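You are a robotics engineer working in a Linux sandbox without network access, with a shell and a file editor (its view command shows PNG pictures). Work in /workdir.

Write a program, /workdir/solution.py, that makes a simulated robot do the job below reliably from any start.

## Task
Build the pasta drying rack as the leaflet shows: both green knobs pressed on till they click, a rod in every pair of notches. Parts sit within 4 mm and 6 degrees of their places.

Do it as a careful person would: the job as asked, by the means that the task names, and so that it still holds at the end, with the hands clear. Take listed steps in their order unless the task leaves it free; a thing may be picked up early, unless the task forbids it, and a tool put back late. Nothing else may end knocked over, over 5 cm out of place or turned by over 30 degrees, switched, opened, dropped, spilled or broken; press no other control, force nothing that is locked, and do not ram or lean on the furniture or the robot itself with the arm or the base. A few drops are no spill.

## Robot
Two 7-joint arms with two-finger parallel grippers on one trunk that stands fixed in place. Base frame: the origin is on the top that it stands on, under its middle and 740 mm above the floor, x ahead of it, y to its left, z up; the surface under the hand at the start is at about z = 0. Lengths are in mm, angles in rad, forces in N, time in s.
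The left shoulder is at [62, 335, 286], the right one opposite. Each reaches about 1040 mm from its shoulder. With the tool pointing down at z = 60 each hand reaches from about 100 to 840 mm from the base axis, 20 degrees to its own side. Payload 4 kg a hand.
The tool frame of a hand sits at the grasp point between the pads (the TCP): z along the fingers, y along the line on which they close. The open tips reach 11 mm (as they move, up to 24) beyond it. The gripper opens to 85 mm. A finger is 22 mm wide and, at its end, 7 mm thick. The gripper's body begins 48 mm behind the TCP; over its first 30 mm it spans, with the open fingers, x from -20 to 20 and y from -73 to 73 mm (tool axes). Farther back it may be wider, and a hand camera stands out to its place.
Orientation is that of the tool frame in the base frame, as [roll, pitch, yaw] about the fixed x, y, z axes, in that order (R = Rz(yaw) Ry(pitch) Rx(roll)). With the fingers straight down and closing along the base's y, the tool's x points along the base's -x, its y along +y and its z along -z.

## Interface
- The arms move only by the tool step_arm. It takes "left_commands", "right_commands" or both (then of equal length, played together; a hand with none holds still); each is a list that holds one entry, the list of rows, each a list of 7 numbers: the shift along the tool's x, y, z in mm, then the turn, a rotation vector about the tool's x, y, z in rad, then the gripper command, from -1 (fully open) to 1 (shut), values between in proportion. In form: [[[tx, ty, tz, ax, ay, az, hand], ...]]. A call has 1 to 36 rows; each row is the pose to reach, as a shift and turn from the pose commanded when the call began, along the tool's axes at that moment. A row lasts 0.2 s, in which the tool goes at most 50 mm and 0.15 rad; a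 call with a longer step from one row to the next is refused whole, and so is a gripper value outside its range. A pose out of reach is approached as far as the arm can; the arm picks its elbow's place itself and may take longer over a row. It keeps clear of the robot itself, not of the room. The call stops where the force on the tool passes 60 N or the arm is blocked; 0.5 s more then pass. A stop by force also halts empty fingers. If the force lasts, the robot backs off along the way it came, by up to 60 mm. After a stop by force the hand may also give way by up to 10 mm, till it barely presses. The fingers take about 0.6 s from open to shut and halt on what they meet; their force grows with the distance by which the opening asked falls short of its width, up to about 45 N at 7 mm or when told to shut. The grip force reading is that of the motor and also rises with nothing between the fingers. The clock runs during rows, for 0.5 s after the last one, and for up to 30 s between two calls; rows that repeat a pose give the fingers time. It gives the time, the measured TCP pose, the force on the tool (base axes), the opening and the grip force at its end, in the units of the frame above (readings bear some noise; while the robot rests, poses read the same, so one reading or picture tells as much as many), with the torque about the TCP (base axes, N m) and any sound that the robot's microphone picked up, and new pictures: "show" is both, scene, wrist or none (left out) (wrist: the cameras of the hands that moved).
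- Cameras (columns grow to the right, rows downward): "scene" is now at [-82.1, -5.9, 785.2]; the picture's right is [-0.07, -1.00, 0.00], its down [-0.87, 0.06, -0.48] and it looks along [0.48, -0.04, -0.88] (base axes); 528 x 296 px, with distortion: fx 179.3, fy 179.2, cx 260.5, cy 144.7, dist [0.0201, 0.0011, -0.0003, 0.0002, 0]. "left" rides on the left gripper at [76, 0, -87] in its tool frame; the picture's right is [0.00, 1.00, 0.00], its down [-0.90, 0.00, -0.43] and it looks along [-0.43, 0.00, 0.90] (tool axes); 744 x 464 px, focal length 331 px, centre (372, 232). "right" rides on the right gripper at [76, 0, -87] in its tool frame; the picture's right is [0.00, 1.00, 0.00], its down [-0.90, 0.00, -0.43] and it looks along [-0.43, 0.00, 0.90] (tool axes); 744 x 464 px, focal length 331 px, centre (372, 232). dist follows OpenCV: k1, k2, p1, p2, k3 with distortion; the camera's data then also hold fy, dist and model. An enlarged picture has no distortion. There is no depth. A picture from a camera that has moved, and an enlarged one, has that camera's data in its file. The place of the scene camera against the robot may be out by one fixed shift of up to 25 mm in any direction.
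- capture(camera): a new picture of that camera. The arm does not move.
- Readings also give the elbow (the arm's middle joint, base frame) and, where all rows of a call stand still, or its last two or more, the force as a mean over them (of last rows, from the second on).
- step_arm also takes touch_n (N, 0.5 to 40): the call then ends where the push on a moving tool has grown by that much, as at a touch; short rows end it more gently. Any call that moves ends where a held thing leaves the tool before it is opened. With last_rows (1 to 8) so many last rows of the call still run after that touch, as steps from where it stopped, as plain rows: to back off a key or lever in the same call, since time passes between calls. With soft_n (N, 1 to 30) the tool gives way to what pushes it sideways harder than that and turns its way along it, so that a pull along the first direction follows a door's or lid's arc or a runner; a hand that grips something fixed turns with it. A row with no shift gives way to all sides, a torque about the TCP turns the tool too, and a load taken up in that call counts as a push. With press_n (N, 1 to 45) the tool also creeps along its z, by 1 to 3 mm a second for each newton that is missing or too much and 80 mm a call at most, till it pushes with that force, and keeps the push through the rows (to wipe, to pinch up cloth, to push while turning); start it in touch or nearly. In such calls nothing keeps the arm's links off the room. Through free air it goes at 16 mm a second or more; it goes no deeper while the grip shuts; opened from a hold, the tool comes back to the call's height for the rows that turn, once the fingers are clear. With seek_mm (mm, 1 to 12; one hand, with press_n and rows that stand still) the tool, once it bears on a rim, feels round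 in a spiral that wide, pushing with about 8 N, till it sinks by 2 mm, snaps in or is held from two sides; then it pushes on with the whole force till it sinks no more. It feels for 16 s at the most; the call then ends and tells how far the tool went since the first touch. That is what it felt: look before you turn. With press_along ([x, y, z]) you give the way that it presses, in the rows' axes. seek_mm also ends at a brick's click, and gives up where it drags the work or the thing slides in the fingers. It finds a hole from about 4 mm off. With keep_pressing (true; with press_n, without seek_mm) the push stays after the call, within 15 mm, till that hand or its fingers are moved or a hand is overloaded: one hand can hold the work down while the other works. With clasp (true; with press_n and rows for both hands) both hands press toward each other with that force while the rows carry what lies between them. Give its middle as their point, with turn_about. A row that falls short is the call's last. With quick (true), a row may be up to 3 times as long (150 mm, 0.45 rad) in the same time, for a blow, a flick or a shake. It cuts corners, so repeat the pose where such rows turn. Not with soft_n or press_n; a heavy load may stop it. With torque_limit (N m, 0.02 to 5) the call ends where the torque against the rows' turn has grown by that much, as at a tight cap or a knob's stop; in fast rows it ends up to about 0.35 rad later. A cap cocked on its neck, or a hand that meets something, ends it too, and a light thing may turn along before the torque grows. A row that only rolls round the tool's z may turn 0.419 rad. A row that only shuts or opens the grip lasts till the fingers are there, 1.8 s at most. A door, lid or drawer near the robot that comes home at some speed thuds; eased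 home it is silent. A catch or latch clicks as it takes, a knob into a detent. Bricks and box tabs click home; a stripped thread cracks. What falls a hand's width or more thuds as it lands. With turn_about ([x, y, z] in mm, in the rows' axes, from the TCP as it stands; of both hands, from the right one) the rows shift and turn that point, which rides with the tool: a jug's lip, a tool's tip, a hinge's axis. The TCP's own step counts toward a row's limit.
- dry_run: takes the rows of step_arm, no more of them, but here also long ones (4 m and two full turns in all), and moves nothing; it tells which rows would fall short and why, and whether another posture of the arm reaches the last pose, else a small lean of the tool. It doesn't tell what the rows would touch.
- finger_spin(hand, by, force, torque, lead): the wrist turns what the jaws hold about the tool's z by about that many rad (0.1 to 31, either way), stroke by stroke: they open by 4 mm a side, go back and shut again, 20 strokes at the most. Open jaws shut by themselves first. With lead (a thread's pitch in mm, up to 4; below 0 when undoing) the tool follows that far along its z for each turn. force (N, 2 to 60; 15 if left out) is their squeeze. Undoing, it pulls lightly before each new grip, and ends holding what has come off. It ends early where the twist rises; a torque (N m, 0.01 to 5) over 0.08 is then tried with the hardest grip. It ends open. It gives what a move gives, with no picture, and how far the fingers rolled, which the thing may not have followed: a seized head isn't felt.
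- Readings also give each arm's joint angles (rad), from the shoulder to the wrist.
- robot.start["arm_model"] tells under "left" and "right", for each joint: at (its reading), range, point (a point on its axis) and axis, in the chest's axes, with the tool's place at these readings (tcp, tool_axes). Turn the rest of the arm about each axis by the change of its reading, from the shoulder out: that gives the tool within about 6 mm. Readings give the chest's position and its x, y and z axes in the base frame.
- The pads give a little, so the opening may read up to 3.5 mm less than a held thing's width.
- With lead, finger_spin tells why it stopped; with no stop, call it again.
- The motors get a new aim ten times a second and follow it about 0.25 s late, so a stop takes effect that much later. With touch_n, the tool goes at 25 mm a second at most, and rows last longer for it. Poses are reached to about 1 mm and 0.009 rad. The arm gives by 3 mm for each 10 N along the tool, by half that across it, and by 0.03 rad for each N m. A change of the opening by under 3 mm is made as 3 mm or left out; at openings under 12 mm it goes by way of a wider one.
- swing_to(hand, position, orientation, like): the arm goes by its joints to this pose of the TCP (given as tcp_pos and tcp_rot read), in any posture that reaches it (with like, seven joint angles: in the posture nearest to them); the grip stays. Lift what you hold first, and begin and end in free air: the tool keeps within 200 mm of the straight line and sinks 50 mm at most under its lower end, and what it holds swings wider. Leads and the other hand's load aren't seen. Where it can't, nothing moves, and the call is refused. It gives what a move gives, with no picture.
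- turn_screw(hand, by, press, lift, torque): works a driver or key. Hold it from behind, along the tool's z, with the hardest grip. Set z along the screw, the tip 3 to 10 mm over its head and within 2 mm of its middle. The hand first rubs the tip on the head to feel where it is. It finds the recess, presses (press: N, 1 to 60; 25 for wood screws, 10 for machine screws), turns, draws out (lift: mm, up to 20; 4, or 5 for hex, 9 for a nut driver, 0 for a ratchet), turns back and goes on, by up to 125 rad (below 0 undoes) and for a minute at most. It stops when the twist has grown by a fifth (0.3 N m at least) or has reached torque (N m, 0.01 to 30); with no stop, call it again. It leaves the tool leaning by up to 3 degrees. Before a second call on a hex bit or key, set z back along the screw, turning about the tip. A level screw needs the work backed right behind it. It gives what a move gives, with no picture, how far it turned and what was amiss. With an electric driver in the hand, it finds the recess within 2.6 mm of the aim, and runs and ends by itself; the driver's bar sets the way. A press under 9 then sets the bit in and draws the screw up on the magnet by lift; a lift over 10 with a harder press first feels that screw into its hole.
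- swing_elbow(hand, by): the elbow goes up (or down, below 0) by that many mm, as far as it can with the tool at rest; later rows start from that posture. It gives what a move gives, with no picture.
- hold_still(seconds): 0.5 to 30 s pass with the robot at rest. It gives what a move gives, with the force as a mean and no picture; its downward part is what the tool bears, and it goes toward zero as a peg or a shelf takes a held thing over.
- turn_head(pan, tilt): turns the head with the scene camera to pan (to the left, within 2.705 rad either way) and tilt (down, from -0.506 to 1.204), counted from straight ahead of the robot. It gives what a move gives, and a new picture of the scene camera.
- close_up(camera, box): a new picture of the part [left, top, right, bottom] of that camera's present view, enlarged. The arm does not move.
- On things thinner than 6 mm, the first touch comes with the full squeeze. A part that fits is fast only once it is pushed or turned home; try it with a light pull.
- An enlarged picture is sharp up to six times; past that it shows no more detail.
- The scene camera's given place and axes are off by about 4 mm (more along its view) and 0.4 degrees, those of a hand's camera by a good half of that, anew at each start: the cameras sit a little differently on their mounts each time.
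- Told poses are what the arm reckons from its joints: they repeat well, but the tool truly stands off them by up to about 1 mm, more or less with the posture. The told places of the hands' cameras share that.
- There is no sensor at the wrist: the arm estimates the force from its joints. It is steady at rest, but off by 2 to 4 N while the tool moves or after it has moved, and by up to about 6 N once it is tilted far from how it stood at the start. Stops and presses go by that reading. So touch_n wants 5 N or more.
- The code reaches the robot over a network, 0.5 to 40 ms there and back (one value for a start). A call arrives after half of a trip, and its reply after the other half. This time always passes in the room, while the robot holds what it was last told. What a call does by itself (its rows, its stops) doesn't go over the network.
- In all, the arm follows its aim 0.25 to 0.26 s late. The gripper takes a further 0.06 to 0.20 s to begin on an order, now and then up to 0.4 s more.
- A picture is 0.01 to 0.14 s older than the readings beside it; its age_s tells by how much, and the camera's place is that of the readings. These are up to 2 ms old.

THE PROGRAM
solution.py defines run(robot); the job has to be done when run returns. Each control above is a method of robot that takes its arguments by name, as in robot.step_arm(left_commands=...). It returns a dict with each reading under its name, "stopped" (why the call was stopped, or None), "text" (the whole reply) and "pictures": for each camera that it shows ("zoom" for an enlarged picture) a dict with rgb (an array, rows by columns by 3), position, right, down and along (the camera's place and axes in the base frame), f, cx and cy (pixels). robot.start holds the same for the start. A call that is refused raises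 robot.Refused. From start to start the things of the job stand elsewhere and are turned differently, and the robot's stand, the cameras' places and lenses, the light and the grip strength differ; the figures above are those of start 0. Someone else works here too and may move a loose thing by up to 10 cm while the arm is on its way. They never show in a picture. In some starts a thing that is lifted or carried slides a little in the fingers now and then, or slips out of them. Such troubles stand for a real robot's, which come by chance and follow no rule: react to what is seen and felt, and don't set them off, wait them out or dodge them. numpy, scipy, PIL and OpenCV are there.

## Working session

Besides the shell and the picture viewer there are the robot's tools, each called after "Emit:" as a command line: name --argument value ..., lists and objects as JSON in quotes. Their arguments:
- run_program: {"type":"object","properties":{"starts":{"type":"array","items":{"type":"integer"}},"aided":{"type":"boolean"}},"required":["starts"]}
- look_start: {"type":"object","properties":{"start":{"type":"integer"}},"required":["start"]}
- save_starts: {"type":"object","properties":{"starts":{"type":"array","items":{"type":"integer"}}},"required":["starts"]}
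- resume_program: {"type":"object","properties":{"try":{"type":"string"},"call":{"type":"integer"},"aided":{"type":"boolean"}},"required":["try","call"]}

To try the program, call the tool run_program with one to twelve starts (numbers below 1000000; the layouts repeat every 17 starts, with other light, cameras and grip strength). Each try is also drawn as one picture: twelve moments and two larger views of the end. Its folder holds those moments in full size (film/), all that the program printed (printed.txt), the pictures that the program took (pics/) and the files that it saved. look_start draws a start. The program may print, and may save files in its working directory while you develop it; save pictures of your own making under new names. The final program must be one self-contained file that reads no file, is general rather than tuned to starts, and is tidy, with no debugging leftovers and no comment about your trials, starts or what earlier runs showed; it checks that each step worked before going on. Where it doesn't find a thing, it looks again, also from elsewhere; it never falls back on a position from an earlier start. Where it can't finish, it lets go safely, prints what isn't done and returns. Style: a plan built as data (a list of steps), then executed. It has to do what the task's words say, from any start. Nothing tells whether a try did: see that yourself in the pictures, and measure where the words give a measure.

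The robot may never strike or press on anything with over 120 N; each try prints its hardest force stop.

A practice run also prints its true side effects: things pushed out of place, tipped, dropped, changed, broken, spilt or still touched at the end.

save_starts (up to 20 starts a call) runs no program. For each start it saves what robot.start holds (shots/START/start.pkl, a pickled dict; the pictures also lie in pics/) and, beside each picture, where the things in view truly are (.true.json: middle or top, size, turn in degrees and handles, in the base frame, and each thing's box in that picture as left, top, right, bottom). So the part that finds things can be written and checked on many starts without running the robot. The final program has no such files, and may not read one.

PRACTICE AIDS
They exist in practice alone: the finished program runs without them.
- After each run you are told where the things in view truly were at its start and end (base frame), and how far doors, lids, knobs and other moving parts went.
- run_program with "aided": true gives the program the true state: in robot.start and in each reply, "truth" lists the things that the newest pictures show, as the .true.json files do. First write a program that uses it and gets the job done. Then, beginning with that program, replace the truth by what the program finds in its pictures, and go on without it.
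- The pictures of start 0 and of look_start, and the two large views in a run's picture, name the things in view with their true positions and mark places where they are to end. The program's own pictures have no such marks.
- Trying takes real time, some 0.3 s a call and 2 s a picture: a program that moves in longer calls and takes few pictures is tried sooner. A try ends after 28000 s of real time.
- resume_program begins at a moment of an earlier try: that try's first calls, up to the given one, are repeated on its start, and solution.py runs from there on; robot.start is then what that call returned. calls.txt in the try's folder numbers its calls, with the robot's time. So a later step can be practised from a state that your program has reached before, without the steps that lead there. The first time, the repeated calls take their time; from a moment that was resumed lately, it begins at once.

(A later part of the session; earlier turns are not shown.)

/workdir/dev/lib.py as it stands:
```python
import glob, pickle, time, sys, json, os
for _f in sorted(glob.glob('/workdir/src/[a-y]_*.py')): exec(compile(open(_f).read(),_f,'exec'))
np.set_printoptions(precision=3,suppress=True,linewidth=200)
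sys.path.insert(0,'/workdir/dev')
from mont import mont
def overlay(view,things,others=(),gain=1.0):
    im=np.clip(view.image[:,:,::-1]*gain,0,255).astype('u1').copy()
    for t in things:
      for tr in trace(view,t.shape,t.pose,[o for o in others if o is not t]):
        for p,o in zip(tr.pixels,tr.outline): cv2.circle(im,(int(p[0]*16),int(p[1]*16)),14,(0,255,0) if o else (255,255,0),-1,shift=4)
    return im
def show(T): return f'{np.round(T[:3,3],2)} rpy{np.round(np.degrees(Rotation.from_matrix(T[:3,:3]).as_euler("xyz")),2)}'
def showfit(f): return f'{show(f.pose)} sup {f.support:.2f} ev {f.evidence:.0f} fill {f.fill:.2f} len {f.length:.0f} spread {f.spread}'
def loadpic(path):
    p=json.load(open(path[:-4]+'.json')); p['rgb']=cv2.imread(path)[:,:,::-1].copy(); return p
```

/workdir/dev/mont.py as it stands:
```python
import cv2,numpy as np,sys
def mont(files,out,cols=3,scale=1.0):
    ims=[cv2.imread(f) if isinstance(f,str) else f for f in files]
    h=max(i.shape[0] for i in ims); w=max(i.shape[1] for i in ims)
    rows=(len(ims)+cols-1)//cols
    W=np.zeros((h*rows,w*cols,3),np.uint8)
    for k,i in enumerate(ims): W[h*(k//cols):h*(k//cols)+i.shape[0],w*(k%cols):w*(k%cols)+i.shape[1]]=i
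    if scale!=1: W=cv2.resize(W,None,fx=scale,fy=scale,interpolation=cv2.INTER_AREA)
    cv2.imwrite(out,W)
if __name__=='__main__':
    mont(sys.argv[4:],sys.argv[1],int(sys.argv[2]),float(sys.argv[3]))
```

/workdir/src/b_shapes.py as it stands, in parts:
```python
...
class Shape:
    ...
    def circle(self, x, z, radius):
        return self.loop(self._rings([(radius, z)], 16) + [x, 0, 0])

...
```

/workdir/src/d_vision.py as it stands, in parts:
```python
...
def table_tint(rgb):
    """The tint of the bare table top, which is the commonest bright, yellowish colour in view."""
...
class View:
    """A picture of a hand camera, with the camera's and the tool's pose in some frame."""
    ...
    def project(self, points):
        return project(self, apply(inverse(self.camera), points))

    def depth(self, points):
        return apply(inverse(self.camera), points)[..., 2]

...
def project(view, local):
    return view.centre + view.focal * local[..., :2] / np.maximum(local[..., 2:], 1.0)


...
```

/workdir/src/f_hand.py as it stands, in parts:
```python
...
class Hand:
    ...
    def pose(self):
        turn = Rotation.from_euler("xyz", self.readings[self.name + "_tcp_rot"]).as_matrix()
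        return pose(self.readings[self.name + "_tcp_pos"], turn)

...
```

Emit:
resume_program --try "012_start0" --call 164

```text
start 0: the program ran to its end; ended at 318 s after 74 calls; force stops 0; side effects: none; picture: runs/014_start0/film.png
truly, at the start (base frame, mm): marble rack base middle [307.0, -72.0, 26.0], turned -85.0 degrees; rack post middle [436.0, 384.0, 133.0], turned -85.0 degrees; notched arm middle [204.0, 275.0, 21.0], turned -154.0 degrees; rack post middle [443.0, 310.0, 133.0], turned -85.0 degrees; notched arm middle [290.0, 276.0, 21.0], turned 5.0 degrees; tie bar middle [347.0, 281.0, 14.0], turned -85.0 degrees; drying rod middle [235.0, -394.0, 26.0], turned 180.0 degrees; drying rod middle [275.0, -394.0, 26.0], turned 180.0 degrees; drying rod middle [315.0, -394.0, 26.0], turned 180.0 degrees; drying rod middle [355.0, -394.0, 26.0], turned 180.0 degrees; drying rod middle [395.0, -394.0, 26.0], turned 180.0 degrees; drying rod middle [435.0, -394.0, 26.0], turned 180.0 degrees; green knob middle [467.0, 38.0, 13.0], turned 34.0 degrees; green knob middle [498.0, 186.0, 21.0], turned 74.0 degrees; drying rack leaflet middle [631.0, -83.0, 133.0], turned -90.0 degrees; rod board middle [359.0, -394.0, 13.0], turned -90.0 degrees
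truly, at the end (base frame, mm): marble rack base middle [307.0, -72.0, 26.0], turned -85.0 degrees; rack post middle [318.0, -177.0, 147.0], turned -85.0 degrees; notched arm middle [303.0, 33.0, 235.0], turned -85.0 degrees; rack post middle [300.0, 33.0, 147.0], turned -85.0 degrees; notched arm middle [320.0, -176.0, 235.0], turned -85.0 degrees; tie bar middle [312.0, -71.0, 254.0], turned -85.0 degrees; drying rod middle [235.0, -394.0, 26.0], turned 180.0 degrees; drying rod middle [275.0, -394.0, 26.0], turned 180.0 degrees; drying rod middle [272.0, -76.0, 246.0], turned -175.0 degrees; drying rod middle [352.0, -69.0, 243.0], turned -175.0 degrees; drying rod middle [387.0, -68.0, 241.0], turned -176.0 degrees; drying rod middle [422.0, -67.0, 240.0], turned -176.0 degrees; green knob middle [304.0, 33.0, 274.0], turned 74.0 degrees; post board middle [340.0, 280.0, 13.0], turned -85.0 degrees; drying rack leaflet middle [631.0, -83.0, 133.0], turned -90.0 degrees
.11] F=[0.8 0.  0.5] M=[0.03, 0.13, -0.05] w=24.4 gf=0.1 []
placed [352.55 -67.63 243.79] rpy[ -0.    -0.28 -85.16] sup 0.94 ev 374 fill 0.98 len 422 spread [0.131 0.059 1.139 0.001 0.009 0.001] [-0.76  0.84 -0.34] rpy[-0.   -0.28  0.24]
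arm [302.9   33.77 224.86] rpy[-0.34  3.32  4.77] sup 0.92 ev 837 fill 0.80 len 482 spread [0.076 0.042 0.101 0.003 0.001 0.   ]
arm [ 320.5  -178.37  223.11] rpy[-0.54  3.01  5.19] sup 1.00 ev 174 fill 0.98 len 96 spread [0.197 0.726 0.566 0.008 0.01  0.013]
rod [ 315.58 -393.69   25.67] rpy[ -0.    -0.04 -90.13] sup 0.96 ev 464 fill 0.82 len 505 spread [0.189 0.06  0.479 0.001 0.003 0.001]
down: t=301.5 stop=None [ 313.8 -344.3   42.5] rpy[-179.91    0.11   90.13] F=[0.8 1.5 1.6] M=[-0.25, 0.13, 0.03] w=27.1 gf=0.2 []
closed: t=302.9 stop=None [ 314.1 -344.3   42.7] rpy[179.97   0.11  89.67] F=[1.5 0.8 1.5] M=[-0.2, 0.21, 0.01] w=11.5 gf=44.9 []
grip was [-49.35   1.76  17.13] rpy[179.97  -0.07 179.8 ]
held [264.22 -75.68 286.96] rpy[  0.16   0.13 -85.66] sup 0.92 ev 152 fill 0.94 len 189 spread [0.216 0.063 0.776 0.001 0.012 0.001] grip [-48.9    0.39  14.54] rpy[ 179.96   -0.31 -179.86]
arm [302.7   33.65 224.91] rpy[-0.31  3.24  4.8 ] sup 0.88 ev 643 fill 0.82 len 364 spread [0.065 0.036 0.088 0.003 0.002 0.   ]
arm [ 320.5  -178.37  223.11] rpy[-0.54  3.01  5.19] sup 0.00 ev 0 fill 0.00 len 0 spread [3.   3.   0.7  0.01 0.02 0.03]
   rel [ 0.57 -1.41 14.05] rpy[0.06 0.02 0.02]
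insert: t=314.2 stop=stopped in row 1 (right hand): the force on the tool changed by as much as was asked; the commanded pose now lies on the row's line, as far along as the tool got [266.5 -26.6 260.7] rpy[179.91   0.23  94.94] F=[0.3 0.7 2.6] M=[-0.12, 0.02, 0.03] w=11.5 gf=44.6 ["stopped in row 1 (right hand): the force on the tool changed by as much as was asked; the commanded pose now lies on the row's line, as far along as the tool got"]
   rel [-0.39 -1.84 -1.8 ] rpy[0.06 0.08 0.02]
opened: t=315.5 stop=None [266.5 -26.6 260.6] rpy[179.91   0.23  94.94] F=[0.5 0.8 1. ] M=[-0.18, 0.01, 0.02] w=24.4 gf=0.0 []
placed [272.31 -75.68 247.88] rpy[  0.    -0.12 -85.29] sup 0.96 ev 375 fill 0.76 len 409 spread [0.153 0.069 1.166 0.001 0.009 0.001] [ 0.05 -0.69 -0.28] rpy[ 0.   -0.12 -0.06]
arm [303.09  33.6  224.7 ] rpy[-0.36  2.04  4.66] sup 0.92 ev 738 fill 0.83 len 494 spread [0.072 0.038 0.125 0.003 0.002 0.   ]
arm [ 320.4  -178.38  223.1 ] rpy[-0.6   2.35  4.87] sup 0.93 ev 112 fill 0.98 len 50 spread [0.263 0.787 0.652 0.008 0.013 0.014]
```

```bash
cd /workdir; cut -c1-200 runs/014_start0/printed.txt | sed -n 1,40p; python3 dev/mont.py pics/m.png 2 1 runs/014_start0/o00[1236]*.png runs/014_start0/o01[12]*.png
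```

```text
rod [ 435.54 -394.05   25.68] rpy[ -0.    -0.03 -90.12] sup 0.98 ev 484 fill 0.99 len 504 spread [0.168 0.053 0.468 0.001 0.003 0.001]
down: t=230.9 stop=None [ 434.6 -344.3   42.5] rpy[-179.68    0.23   90.13] F=[ 0.8 -0.6  2.6] M=[0.03, 0.14, 0.0] w=26.4 gf=0.0 []
closed: t=232.5 stop=None [ 434.7 -344.2   42.6] rpy[-179.68    0.23   90.13] F=[ 0.7 -0.5  2.7] M=[-0.01, 0.1, -0.01] w=11.5 gf=44.7 []
grip was [-49.79   0.82  17.11] rpy[-179.68   -0.2  -179.75]
held [416.39 -63.96 284.59] rpy[ -0.04   5.75 -84.28] sup 0.77 ev 119 fill 0.84 len 177 spread [2.966 0.069 0.968 0.001 0.019 0.001] grip [-49.29   1.2   16.4 ] rpy[-179.67   -5.61  179.55]
arm [298.98  33.34 223.35] rpy[ 0.06 -0.57  5.  ] sup 0.86 ev 450 fill 0.80 len 285 spread [0.069 0.059 0.214 0.003 0.003 0.001]
arm [ 315.08 -176.78  222.04] rpy[0.03 0.72 5.53] sup 0.45 ev -25 fill 0.51 len 88 spread [1.862 0.942 0.643 0.009 0.009 0.013]
   rel [ 0.38  0.09 14.06] rpy[-0.15  0.11 -0.09]
insert: t=243.2 stop=stopped in row 1 (right hand): the force on the tool changed by as much as was asked; the commanded pose now lies on the row's line, as far along as the tool got [413.1 -12.4 258.
   rel [0.61 0.99 1.31] rpy[-0.09  0.29 -0.09]
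opened: t=244.6 stop=None [411.9 -12.5 258. ] rpy[-179.62    5.33   94.08] F=[ 2.4 -0.5  0.9] M=[0.16, 0.33, -0.02] w=24.4 gf=0.1 []
placed [415.65 -62.1  244.34] rpy[  0.     0.02 -85.14] sup 0.92 ev 380 fill 0.93 len 433 spread [2.532 0.049 0.904 0.001 0.008 0.001] [-0.25 -1.09 -0.89] rpy[0.   0.02 0.29]
arm [297.55  33.68 224.18] rpy[-0.17  0.22  4.79] sup 0.92 ev 636 fill 0.72 len 366 spread [0.081 0.05  0.166 0.004 0.002 0.001]
arm [ 315.08 -177.42  223.51] rpy[-0.27  0.78  3.39] sup 0.99 ev 429 fill 0.98 len 267 spread [0.135 0.533 0.391 0.007 0.004 0.005]
rod [ 395.35 -393.62   26.11] rpy[  0.    -0.01 -90.11] sup 0.97 ev 469 fill 1.00 len 502 spread [0.173 0.053 0.465 0.001 0.003 0.001]
down: t=254.5 stop=None [ 395.2 -344.3   44. ] rpy[-179.98    0.52   90.18] F=[ 0.4 -0.3 -0.5] M=[-0.02, 0.14, -0.05] w=24.4 gf=0.0 []
closed: t=256.0 stop=None [ 395.1 -344.2   43.9] rpy[-179.98    0.52   89.67] F=[-0.4 -0.2 -1.6] M=[0.01, 0.04, -0.03] w=11.5 gf=44.2 []
grip was [-49.26   0.54  18.23] rpy[-179.97   -0.5   179.78]
held [379.58 -66.04 284.75] rpy[  0.18  -0.01 -85.28] sup 0.99 ev 193 fill 1.00 len 196 spread [0.174 0.039 0.535 0.001 0.009 0.001] grip [-49.16   0.37  17.05] rpy[-179.97   -0.54 -179.84]
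arm [297.64  33.29 224.46] rpy[-0.1   0.2   4.79] sup 0.92 ev 558 fill 0.79 len 344 spread [0.06  0.034 0.084 0.003 0.002 0.   ]
arm [ 315.08 -177.42  223.51] rpy[-0.27  0.78  3.39] sup 0.00 ev 0 fill 0.00 len 0 spread [3.   3.   0.7  0.01 0.02 0.03]
   rel [-0.34 -1.82 13.69] rpy[ 0.12 -0.15 -0.18]
insert: t=267.2 stop=stopped in row 1 (right hand): the force on the tool changed by as much as was asked; the commanded pose now lies on the row's line, as far along as the tool got [376.8 -18.  259.
   rel [ 0.5  -0.09 -2.26] rpy[ 0.12 -0.09 -0.18]
opened: t=268.6 stop=None [375.5 -17.8 259.5] rpy[179.91   0.63  94.77] F=[0.9 0.7 1.1] M=[-0.2, 0.13, 0.05] w=24.4 gf=0.1 []
placed [386.42 -66.76 242.99] rpy[  0.    -0.09 -85.31] sup 0.99 ev 402 fill 1.00 len 412 spread [0.149 0.07  1.059 0.001 0.009 0.001] [ 0.54  5.06 -2.36] rpy[ 0.   -0.09 -0.1 ]
arm [302.33  33.73 224.97] rpy[-0.45  3.1   4.77] sup 0.91 ev 768 fill 0.85 len 494 spread [0.074 0.042 0.124 0.004 0.002 0.001]
arm [ 319.49 -177.86  223.27] rpy[-0.43  2.59  5.06] sup 0.93 ev 168 fill 0.98 len 92 spread [0.213 0.818 0.602 0.008 0.01  0.012]
rod [ 355.74 -393.43   25.91] rpy[  0.    -0.04 -90.17] sup 0.98 ev 484 fill 0.96 len 504 spread [0.169 0.055 0.477 0.001 0.003 0.001]
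down: t=277.9 stop=None [ 355.7 -343.6   43.3] rpy[-179.91    0.23   90.3 ] F=[ 2.1 -2.3  2. ] M=[0.33, 0.34, 0.18] w=24.4 gf=0.0 []
closed: t=279.4 stop=None [ 355.6 -343.5   43.4] rpy[-179.91    0.23   90.18] F=[ 0.8 -2.5  1.3] M=[0.32, 0.21, 0.05] w=11.5 gf=45.0 []
grip was [-49.86   0.01  17.69] rpy[-179.91   -0.19 -179.65]
held [345.94 -69.5  285.84] rpy[  0.03   1.18 -84.64] sup 0.98 ev 179 fill 0.99 len 187 spread [0.163 0.046 0.625 0.001 0.01  0.001] grip [-50.01   0.34  16.53] rpy[-179.92   -1.58 -179.79]
arm [302.31  33.66 224.99] rpy[-0.23  3.05  4.8 ] sup 0.95 ev 764 fill 0.79 len 403 spread [0.066 0.03  0.069 0.003 0.001 0.   ]
arm [ 319.49 -177.86  223.27] rpy[-0.43  2.59  5.06] sup 0.00 ev 0 fill 0.00 len 0 spread [3.   3.   0.7  0.01 0.02 0.03]
   rel [-0.95 -1.33 13.54] rpy[-0.12  0.09  0.18]
insert: t=290.7 stop=stopped in row 1 (right hand): the force on the tool changed by as much as was asked; the commanded pose now lies on the row's line, as far along as the tool got [346.9 -17.5 259.
   rel [-0.72 -0.01  0.14] rpy[-0.   -0.03  0.3 ]
opened: t=292.0 stop=None [345.7 -17.1 259.3] rpy[-179.91    1.6    95.11] F=[0.8 0.  0.5] M=[0.03, 0.13, -0.05] w=24.4 gf=0.1 []
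placed [352.55 -67.63 243.79] rpy[ -0.    -0.28 -85.16] sup 0.94 ev 374 fill 0.98 len 422 spread [0.131 0.059 1.139 0.001 0.009 0.001] [-0.76  0.84 -0.34] rpy[-0.   -0.28  0.24]
```

View /workdir/pics/m.png

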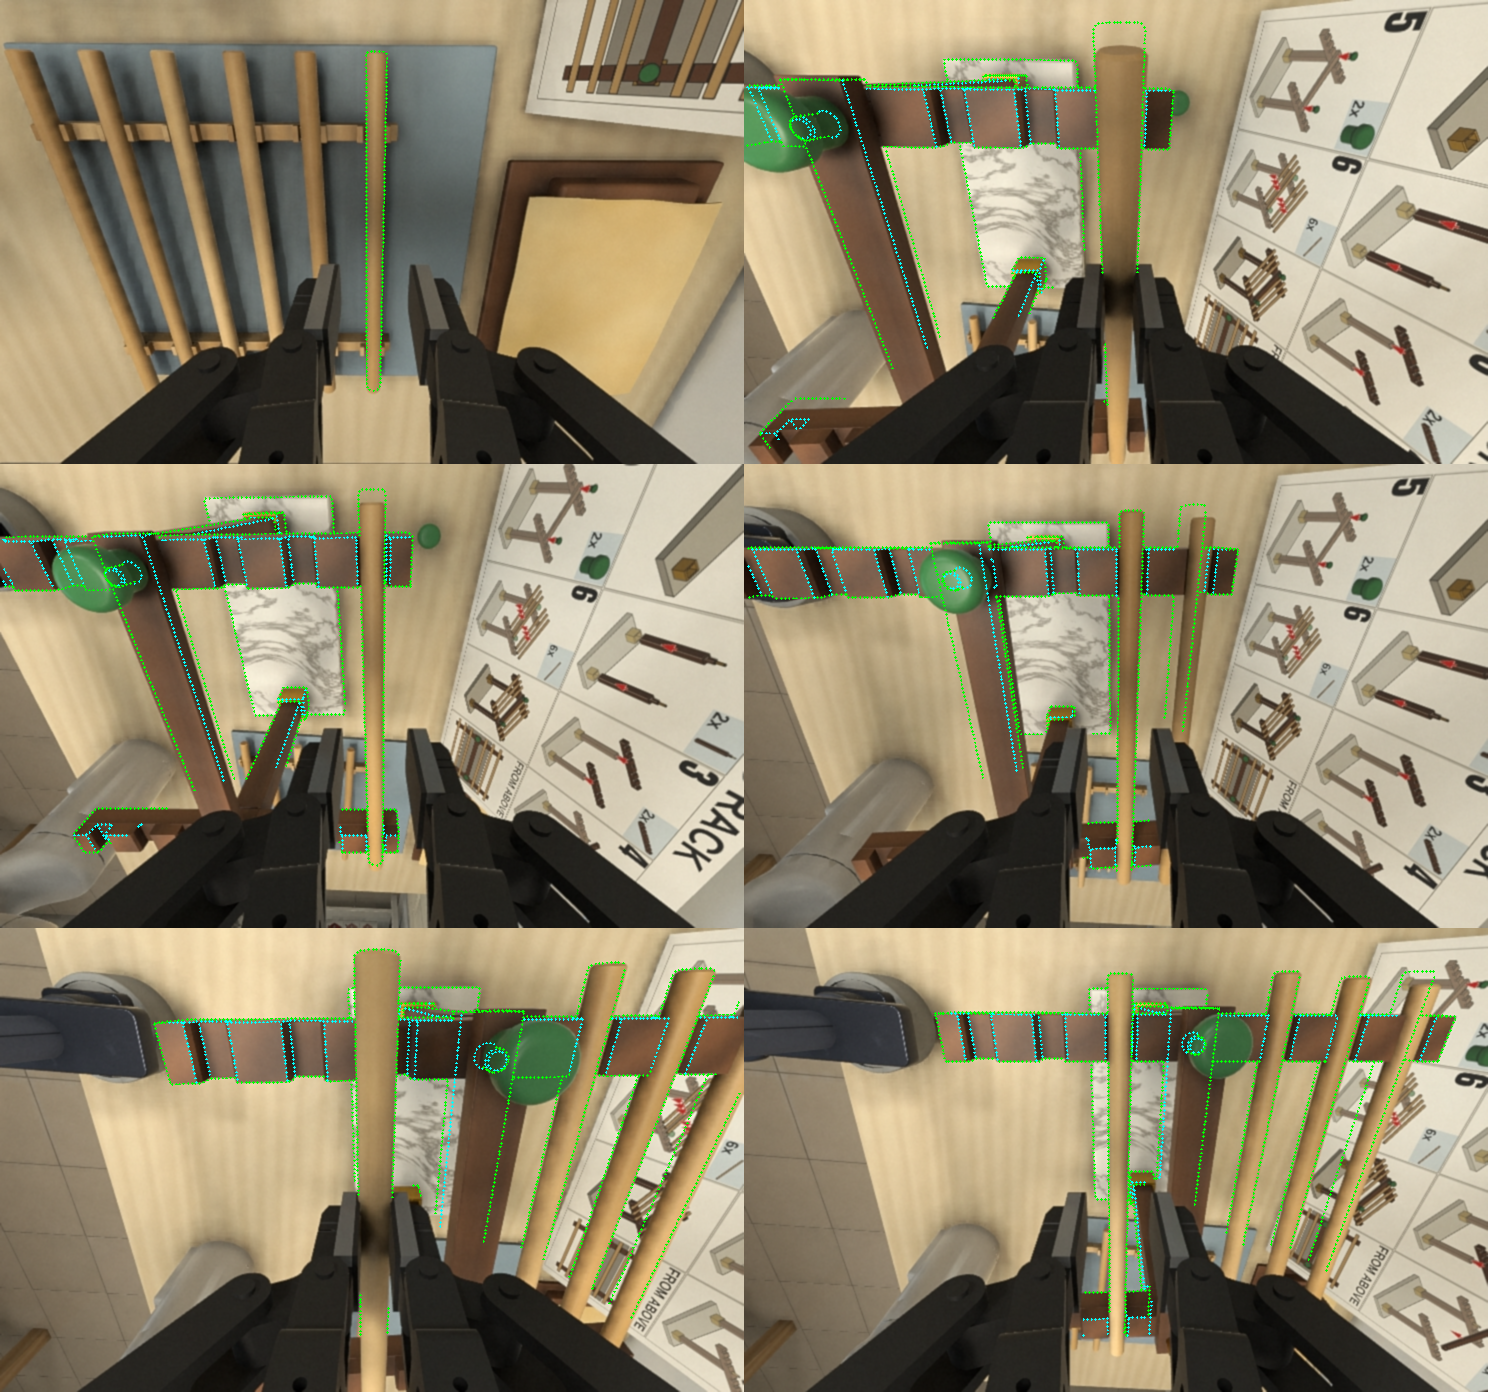

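```bash
cd /workdir; cat > dev/t2.py <<'E'
exec(open('/workdir/dev/lib.py').read())
for s in range(17):
    st=pickle.load(open(f'/workdir/shots/{s}/start.pkl','rb'))
    tr={}
    for c in ('scene','left','right'):
        d=json.load(open(f'/workdir/shots/{s}/pics/000_{c}.true.json'))
        for t in (d if isinstance(d,list) else d['things']): tr[(t['name'],tuple(t['centre']))]=t
    print(s,'L',np.round(st['left_tcp_pos']),np.round(st['left_tcp_rot'],1),'R',np.round(st['right_tcp_pos']),np.round(st['right_tcp_rot'],1),[ (t['name'][-7:],t['centre'],t['yaw']) for t in tr.values() if t['name'] not in ('marble rack base','rack post','notched arm','drying rod','green knob','tie bar','rod board')])
E
python3 dev/t2.py; python3 dev/mont.py pics/m.png 4 0.9 shots/{1,2,3,4,5,6,7,8,9,10,11,12,13,14,15,16}/pics/000_scene.png
```

```text
0 L [459.  21. 384.] [-3.1  0.   3.1] R [ 368. -275.  353.] [-3.1  0.  -3.1] [('leaflet', [631.0, -83.0, 133.0], -90.0)]Traceback (most recent call last):
  File "/workdir/dev/t2.py", line 8, in <module>
    print(s,'L',np.round(st['left_tcp_pos']),np.round(st['left_tcp_rot'],1),'R',np.round(st['right_tcp_pos']),np.round(st['right_tcp_rot'],1),[ (t['name'][-7:],t['centre'],t['yaw']) for t in tr.values() if t['name'] not in ('marble rack base','rack post','notched arm','drying rod','green knob','tie bar','rod board')])
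                                                                                                                                                                            ~^^^^^^^
KeyError: 'yaw'
```

View /workdir/pics/m.png

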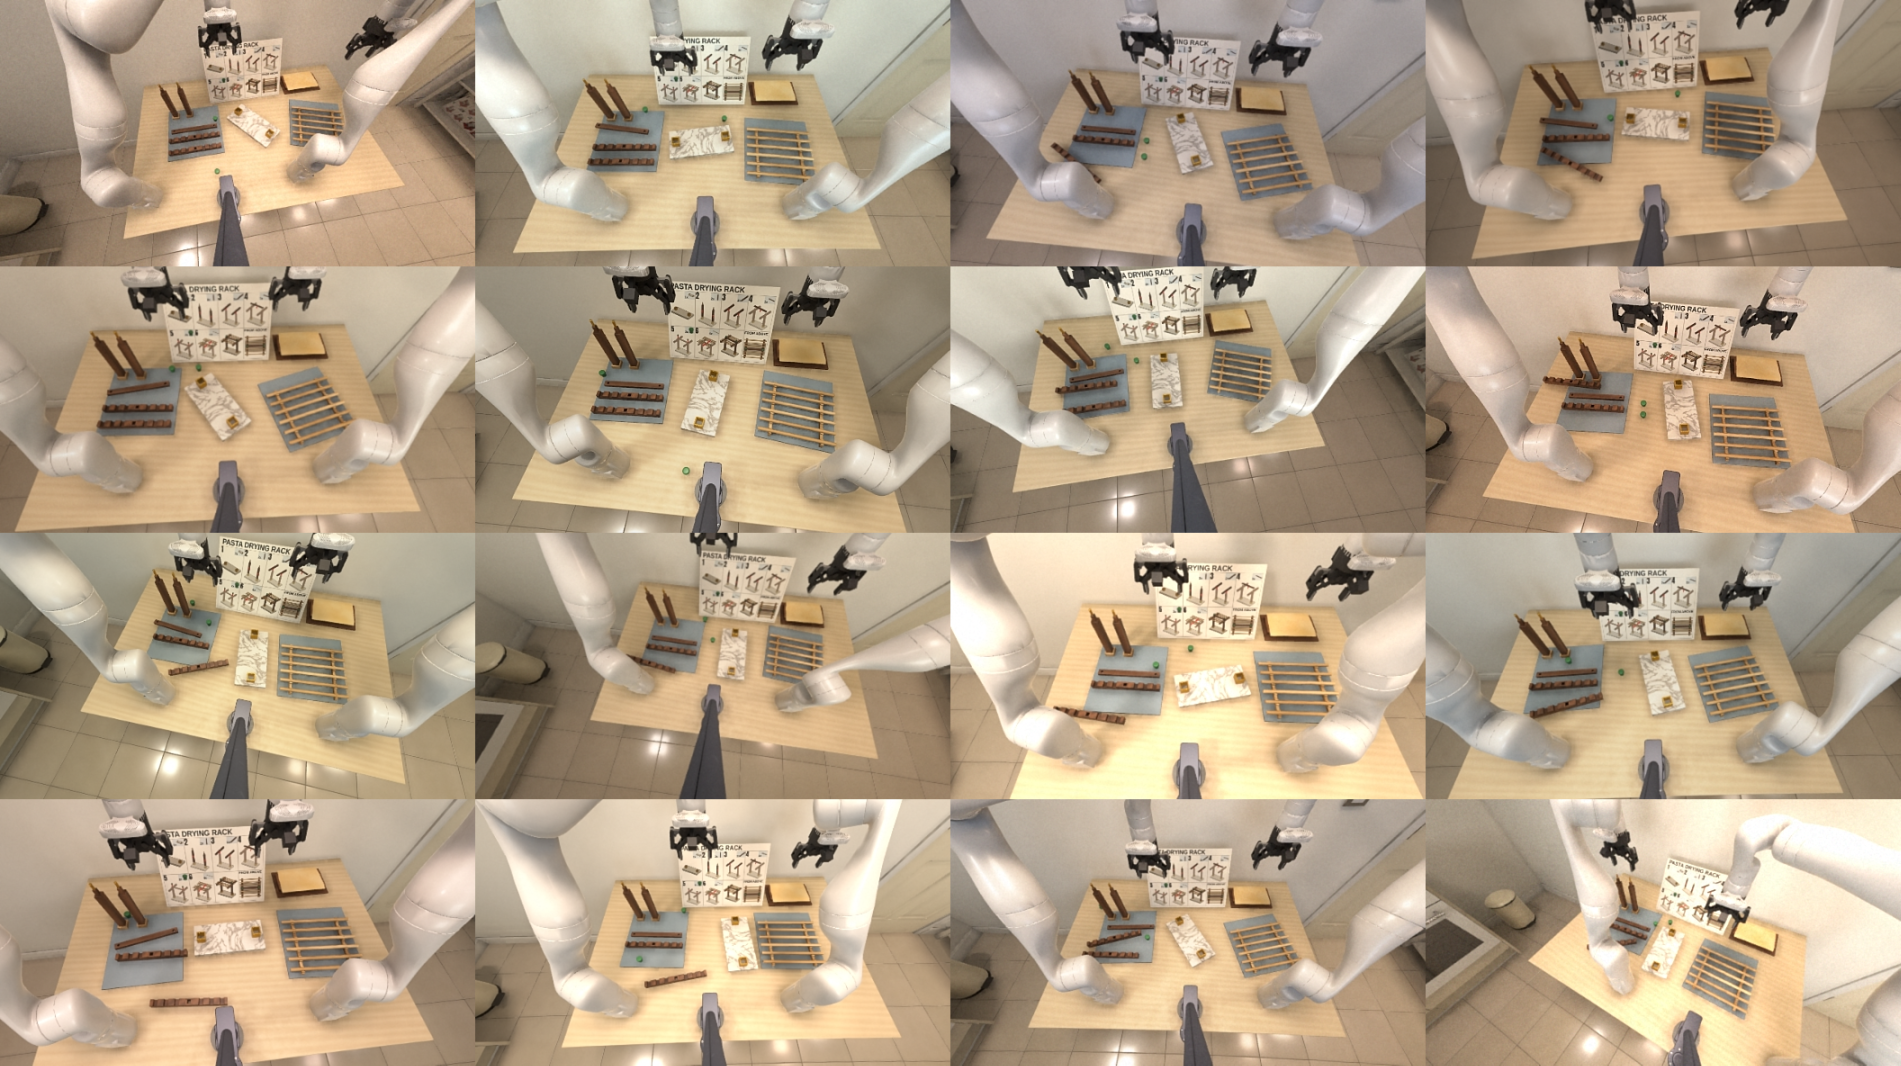

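```bash
cd /workdir; sed -i "s/t\['yaw'\]) for/t.get('yaw')) for/" dev/t2.py; python3 dev/t2.py; python3 - <<'E'
import pickle,numpy as np
for s in range(17):
    st=pickle.load(open(f'/workdir/shots/{s}/start.pkl','rb'))
    print(s,np.round(st['left_joint angles'],2),np.round(st['right_joint angles'],2),st['chest position'],np.round(st['arm_model']['left']['point'][0]),np.round(st['head pan, tilt'],2))
E
```

```text
0 L [459.  21. 384.] [-3.1  0.   3.1] R [ 368. -275.  353.] [-3.1  0.  -3.1] [('leaflet', [631.0, -83.0, 133.0], -90.0)]
1 L [457. -52. 384.] [-3.1  0.   3.1] R [ 425. -621.  321.] [-3.1  0.  -3.1] [('a sheet', [605.0, -540.0, 28.0], None)]
2 L [450.  98. 293.] [ 3.1  0.  -3.1] R [ 394. -238.  367.] [-3.1  0.  -3.1] [('leaflet', [630.0, 20.0, 133.0], -90.0)]
3 L [429. 166. 360.] [-3.1  0.  -3.1] R [ 417. -193.  354.] [3.1 0.  3.1] [('leaflet', [630.0, 70.0, 133.0], -90.0)]
4 L [538.  77. 320.] [-3.1  0.  -3.1] R [ 505. -369.  327.] [ 3.1  0.  -3.1] [('leaflet', [626.0, -25.0, 133.0], -90.0), ('a sheet', [605.0, -390.0, 28.0], None)]
5 L [430. 162. 339.] [3.1 0.  3.1] R [ 501. -214.  305.] [-3.1  0.   3.1] [('a sheet', [605.0, -340.0, 28.0], None), ('a board', [605.0, -340.0, 14.0], -90.0)]
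6 L [411. 205. 367.] [ 3.1  0.  -3.1] R [ 488. -239.  288.] [ 3.1  0.  -3.1] [('a sheet', [605.0, -340.0, 28.0], None), ('a board', [605.0, -340.0, 14.0], -90.0)]
7 L [424. 176. 378.] [3.1 0.  3.1] R [ 484. -247.  281.] [ 3.1  0.  -3.1] [('a sheet', [605.0, -340.0, 28.0], None), ('a board', [605.0, -340.0, 14.0], -90.0)]
8 L [433. 155. 338.] [ 3.1  0.  -3.1] R [ 494. -226.  312.] [-3.1  0.  -3.1] [('a sheet', [605.0, -340.0, 28.0], None), ('a board', [605.0, -340.0, 14.0], -90.0)]
9 L [405. 218. 292.] [-3.1  0.  -3.1] R [ 441. -128.  337.] [3.1 0.  3.1] [('t board', [350.0, 330.0, 13.0], -90.0), ('leaflet', [622.0, 14.0, 133.0], -92.0)]
10 L [456.  54. 384.] [-3.1  0.   3.1] R [ 416. -350.  308.] [ 3.1  0.  -3.1] [('a sheet', [555.0, -440.0, 28.0], None)]
11 L [452.  84. 340.] [3.1 0.  3.1] R [ 449. -392.  324.] [-3.1  0.  -3.1] [('a sheet', [605.0, -440.0, 28.0], None)]
12 L [362. 103. 348.] [ 3.1  0.  -3.1] R [ 459. -292.  275.] [-3.1  0.  -3.1] [('a sheet', [605.0, -340.0, 28.0], None), ('a board', [605.0, -340.0, 14.0], -90.0)]
13 L [429. 167. 341.] [-3.1  0.  -3.1] R [ 422. -182.  357.] [ 3.1  0.  -3.1] [('leaflet', [623.0, -5.0, 133.0], -92.0), ('t board', [350.0, 280.0, 13.0], -90.0)]
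14 L [458.  40. 380.] [-3.1  0.  -3.1] R [ 521. -396.  280.] [-3.1  0.  -3.1] [('a sheet', [605.0, -440.0, 28.0], None), ('a board', [605.0, -440.0, 14.0], -90.0)]
15 L [433. 155. 320.] [ 3.1  0.  -3.1] R [ 465. -282.  340.] [-3.1  0.   3.1] [('leaflet', [623.0, 20.0, 133.0], -89.0), ('a sheet', [605.0, -340.0, 28.0], None), ('a board', [605.0, -340.0, 14.0], -90.0)]
16 L [406. 506. 360.] [3.1 0.  3.1] R [374.  46. 289.] [-3.1  0.   3.1] [('t board', [351.0, 496.0, 13.0], -85.0)]
0 [ 0.46  0.5  -0.4   0.98  0.19  1.69  2.36] [ 2.03 -0.52  1.24  1.73  0.5   1.59  2.31] [-0.2, 0.1, 285.8] [  60.  330. -128.] [-0.08  1.07]
1 [ 0.79  0.61  0.06  0.75 -0.04  1.78  2.4 ] [-0.41  0.39  0.4   1.35 -0.15  1.43 -2.33] [0.0, -0.0, 285.6] [  60.  330. -128.] [-0.16  1.07]
2 [ 0.2   0.41 -0.51  1.44  0.2   1.34  2.42] [-0.79  0.47 -1.61  1.56  0.47  1.6   2.33] [0.1, -0.0, 285.8] [  60.  330. -128.] [-0.01  1.03]
3 [-0.15  0.3  -0.78  1.42  0.21  1.5   2.52] [-0.3   0.26 -0.87  1.5   0.2   1.47  2.57] [-0.0, 0.0, 285.8] [  60.  330. -128.] [0.09 1.03]
4 [ 0.27  0.61 -0.45  1.03  0.25  1.56  2.49] [ 0.63  0.48  1.16  1.42 -0.44  1.52 -2.62] [-0.1, -0.0, 285.7] [  60.  330. -128.] [-0.1   1.09]
5 [-0.07  0.3  -0.68  1.48  0.18  1.44  2.54] [-0.3   0.5  -0.92  1.4   0.4   1.43  2.53] [0.1, 0.1, 285.7] [  60.  330. -128.] [-0.04  1.05]
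6 [-0.6   0.46 -1.45  1.48  0.46  1.6   2.31] [-0.46  0.54 -1.09  1.5   0.48  1.39  2.49] [0.1, -0.1, 285.8] [  60.  330. -128.] [0.1  1.06]
7 [ 0.02  0.23 -0.5   1.4   0.11  1.54  2.64] [-0.45  0.49 -1.    1.53  0.42  1.34  2.56] [-0.1, 0.0, 285.8] [  60.  330. -128.] [-0.14  1.19]
8 [-0.15  0.35 -0.84  1.45  0.26  1.45  2.45] [-0.4   0.52 -1.04  1.41  0.45  1.46  2.51] [-0.1, -0.2, 285.8] [  60.  330. -128.] [0.14 1.03]
9 [-0.27  0.22 -0.7   1.72  0.15  1.26  2.67] [ 0.03  0.36 -0.66  1.4   0.22  1.45  2.45] [0.0, -0.0, 285.8] [  60.  330. -128.] [0.21 1.15]
10 [ 0.52  0.42 -0.14  1.08  0.06  1.64  2.49] [ 2.03 -0.71  1.34  1.74  0.69  1.59  2.4 ] [-0.0, -0.1, 285.8] [  60.  330. -128.] [0.12 1.2 ]
11 [ 0.33  0.39 -0.36  1.29  0.13  1.48  2.47] [ 0.74  0.36  1.27  1.6  -0.35  1.44 -2.58] [-0.1, -0.0, 285.7] [  60.  330. -128.] [0.02 1.02]
12 [ 0.31  0.18 -0.4   1.54  0.07  1.44  2.42] [-0.76  0.7  -1.51  1.64  0.7   1.48  2.33] [0.1, -0.2, 285.7] [  60.  330. -128.] [-0.02  1.02]
13 [-0.31  0.39 -1.07  1.47  0.34  1.48  2.38] [-0.24  0.28 -0.84  1.47  0.21  1.48  2.54] [0.0, -0.1, 285.8] [  60.  330. -128.] [-0.11  1.04]
14 [ 0.53  0.45 -0.18  1.05  0.08  1.65  2.46] [ 0.5   0.54  1.06  1.47 -0.47  1.4  -2.56] [0.1, -0.2, 285.9] [  60.  330. -128.] [-0.02  1.04]
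15 [-0.26  0.43 -1.05  1.5   0.37  1.43  2.34] [-0.71  0.6  -1.45  1.46  0.59  1.6   2.44] [0.0, 0.1, 285.9] [  60.  330. -128.] [0.02 1.03]
16 [ 0.17  0.21  0.82  1.51 -0.15  1.48 -2.49] [0.87 0.45 0.   1.33 0.   1.36 2.27] [-0.1, 0.2, 285.8] [  60.  330. -128.] [0.5  0.94]
```

```bash
cd /workdir; cat > dev/t3.py <<'E'
exec(open('/workdir/dev/lib.py').read())
def P(v,pts): return np.int32(np.round(v.project(np.array(pts,float))))
ims=[]
for f in ['runs/006_start0/pics/030_left.png','runs/007_start0/pics/003_left.png','start0/pics/000_left.png','runs/003_start0/pics/005_left.png','runs/003_start0/pics/010_left.png','runs/002_start0/pics/020_left.png']:
    if not os.path.exists(f): 
        f=sorted(glob.glob('runs/007_start0/pics/*_left.png'))[-3]
    p=loadpic(f); v=View(p,24,table_tint(p['rgb']),pose((.5,-.43,-2.6),(.0013,0,.002)))
    im=np.ascontiguousarray(p['rgb'][:,:,::-1])
    q=np.array([(535,-293,0),(535,127,0),(669,127,265),(669,-293,265)],float)
    for a,b in zip(q,np.roll(q,-1,0)):
        pts=a+(b-a)*np.linspace(0,1,60)[:,None]
        for c in P(v,pts[v.depth(pts)>20]): cv2.circle(im,tuple(map(int,c)),1,(0,0,255),-1)
    a=np.linspace(0,6.28,40)
    for cx,cy,r,zs in [(0,0,45,(0,60,120,200)),(60,330,50,(0,80,160)),(60,-330,50,(0,80,160))]:
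        for z in zs:
            pts=np.c_[cx+r*np.cos(a),cy+r*np.sin(a),a*0+z]
            for c in P(v,pts[v.depth(pts)>20]): cv2.circle(im,tuple(map(int,c)),1,(0,255,0),-1)
    cv2.imwrite(f'pics/t{len(ims)}.png',im); ims.append(f'pics/t{len(ims)}.png')
E
python3 dev/t3.py; python3 dev/mont.py pics/m.png 2 1 pics/t[0-5].png
```

```text
(no output)
```

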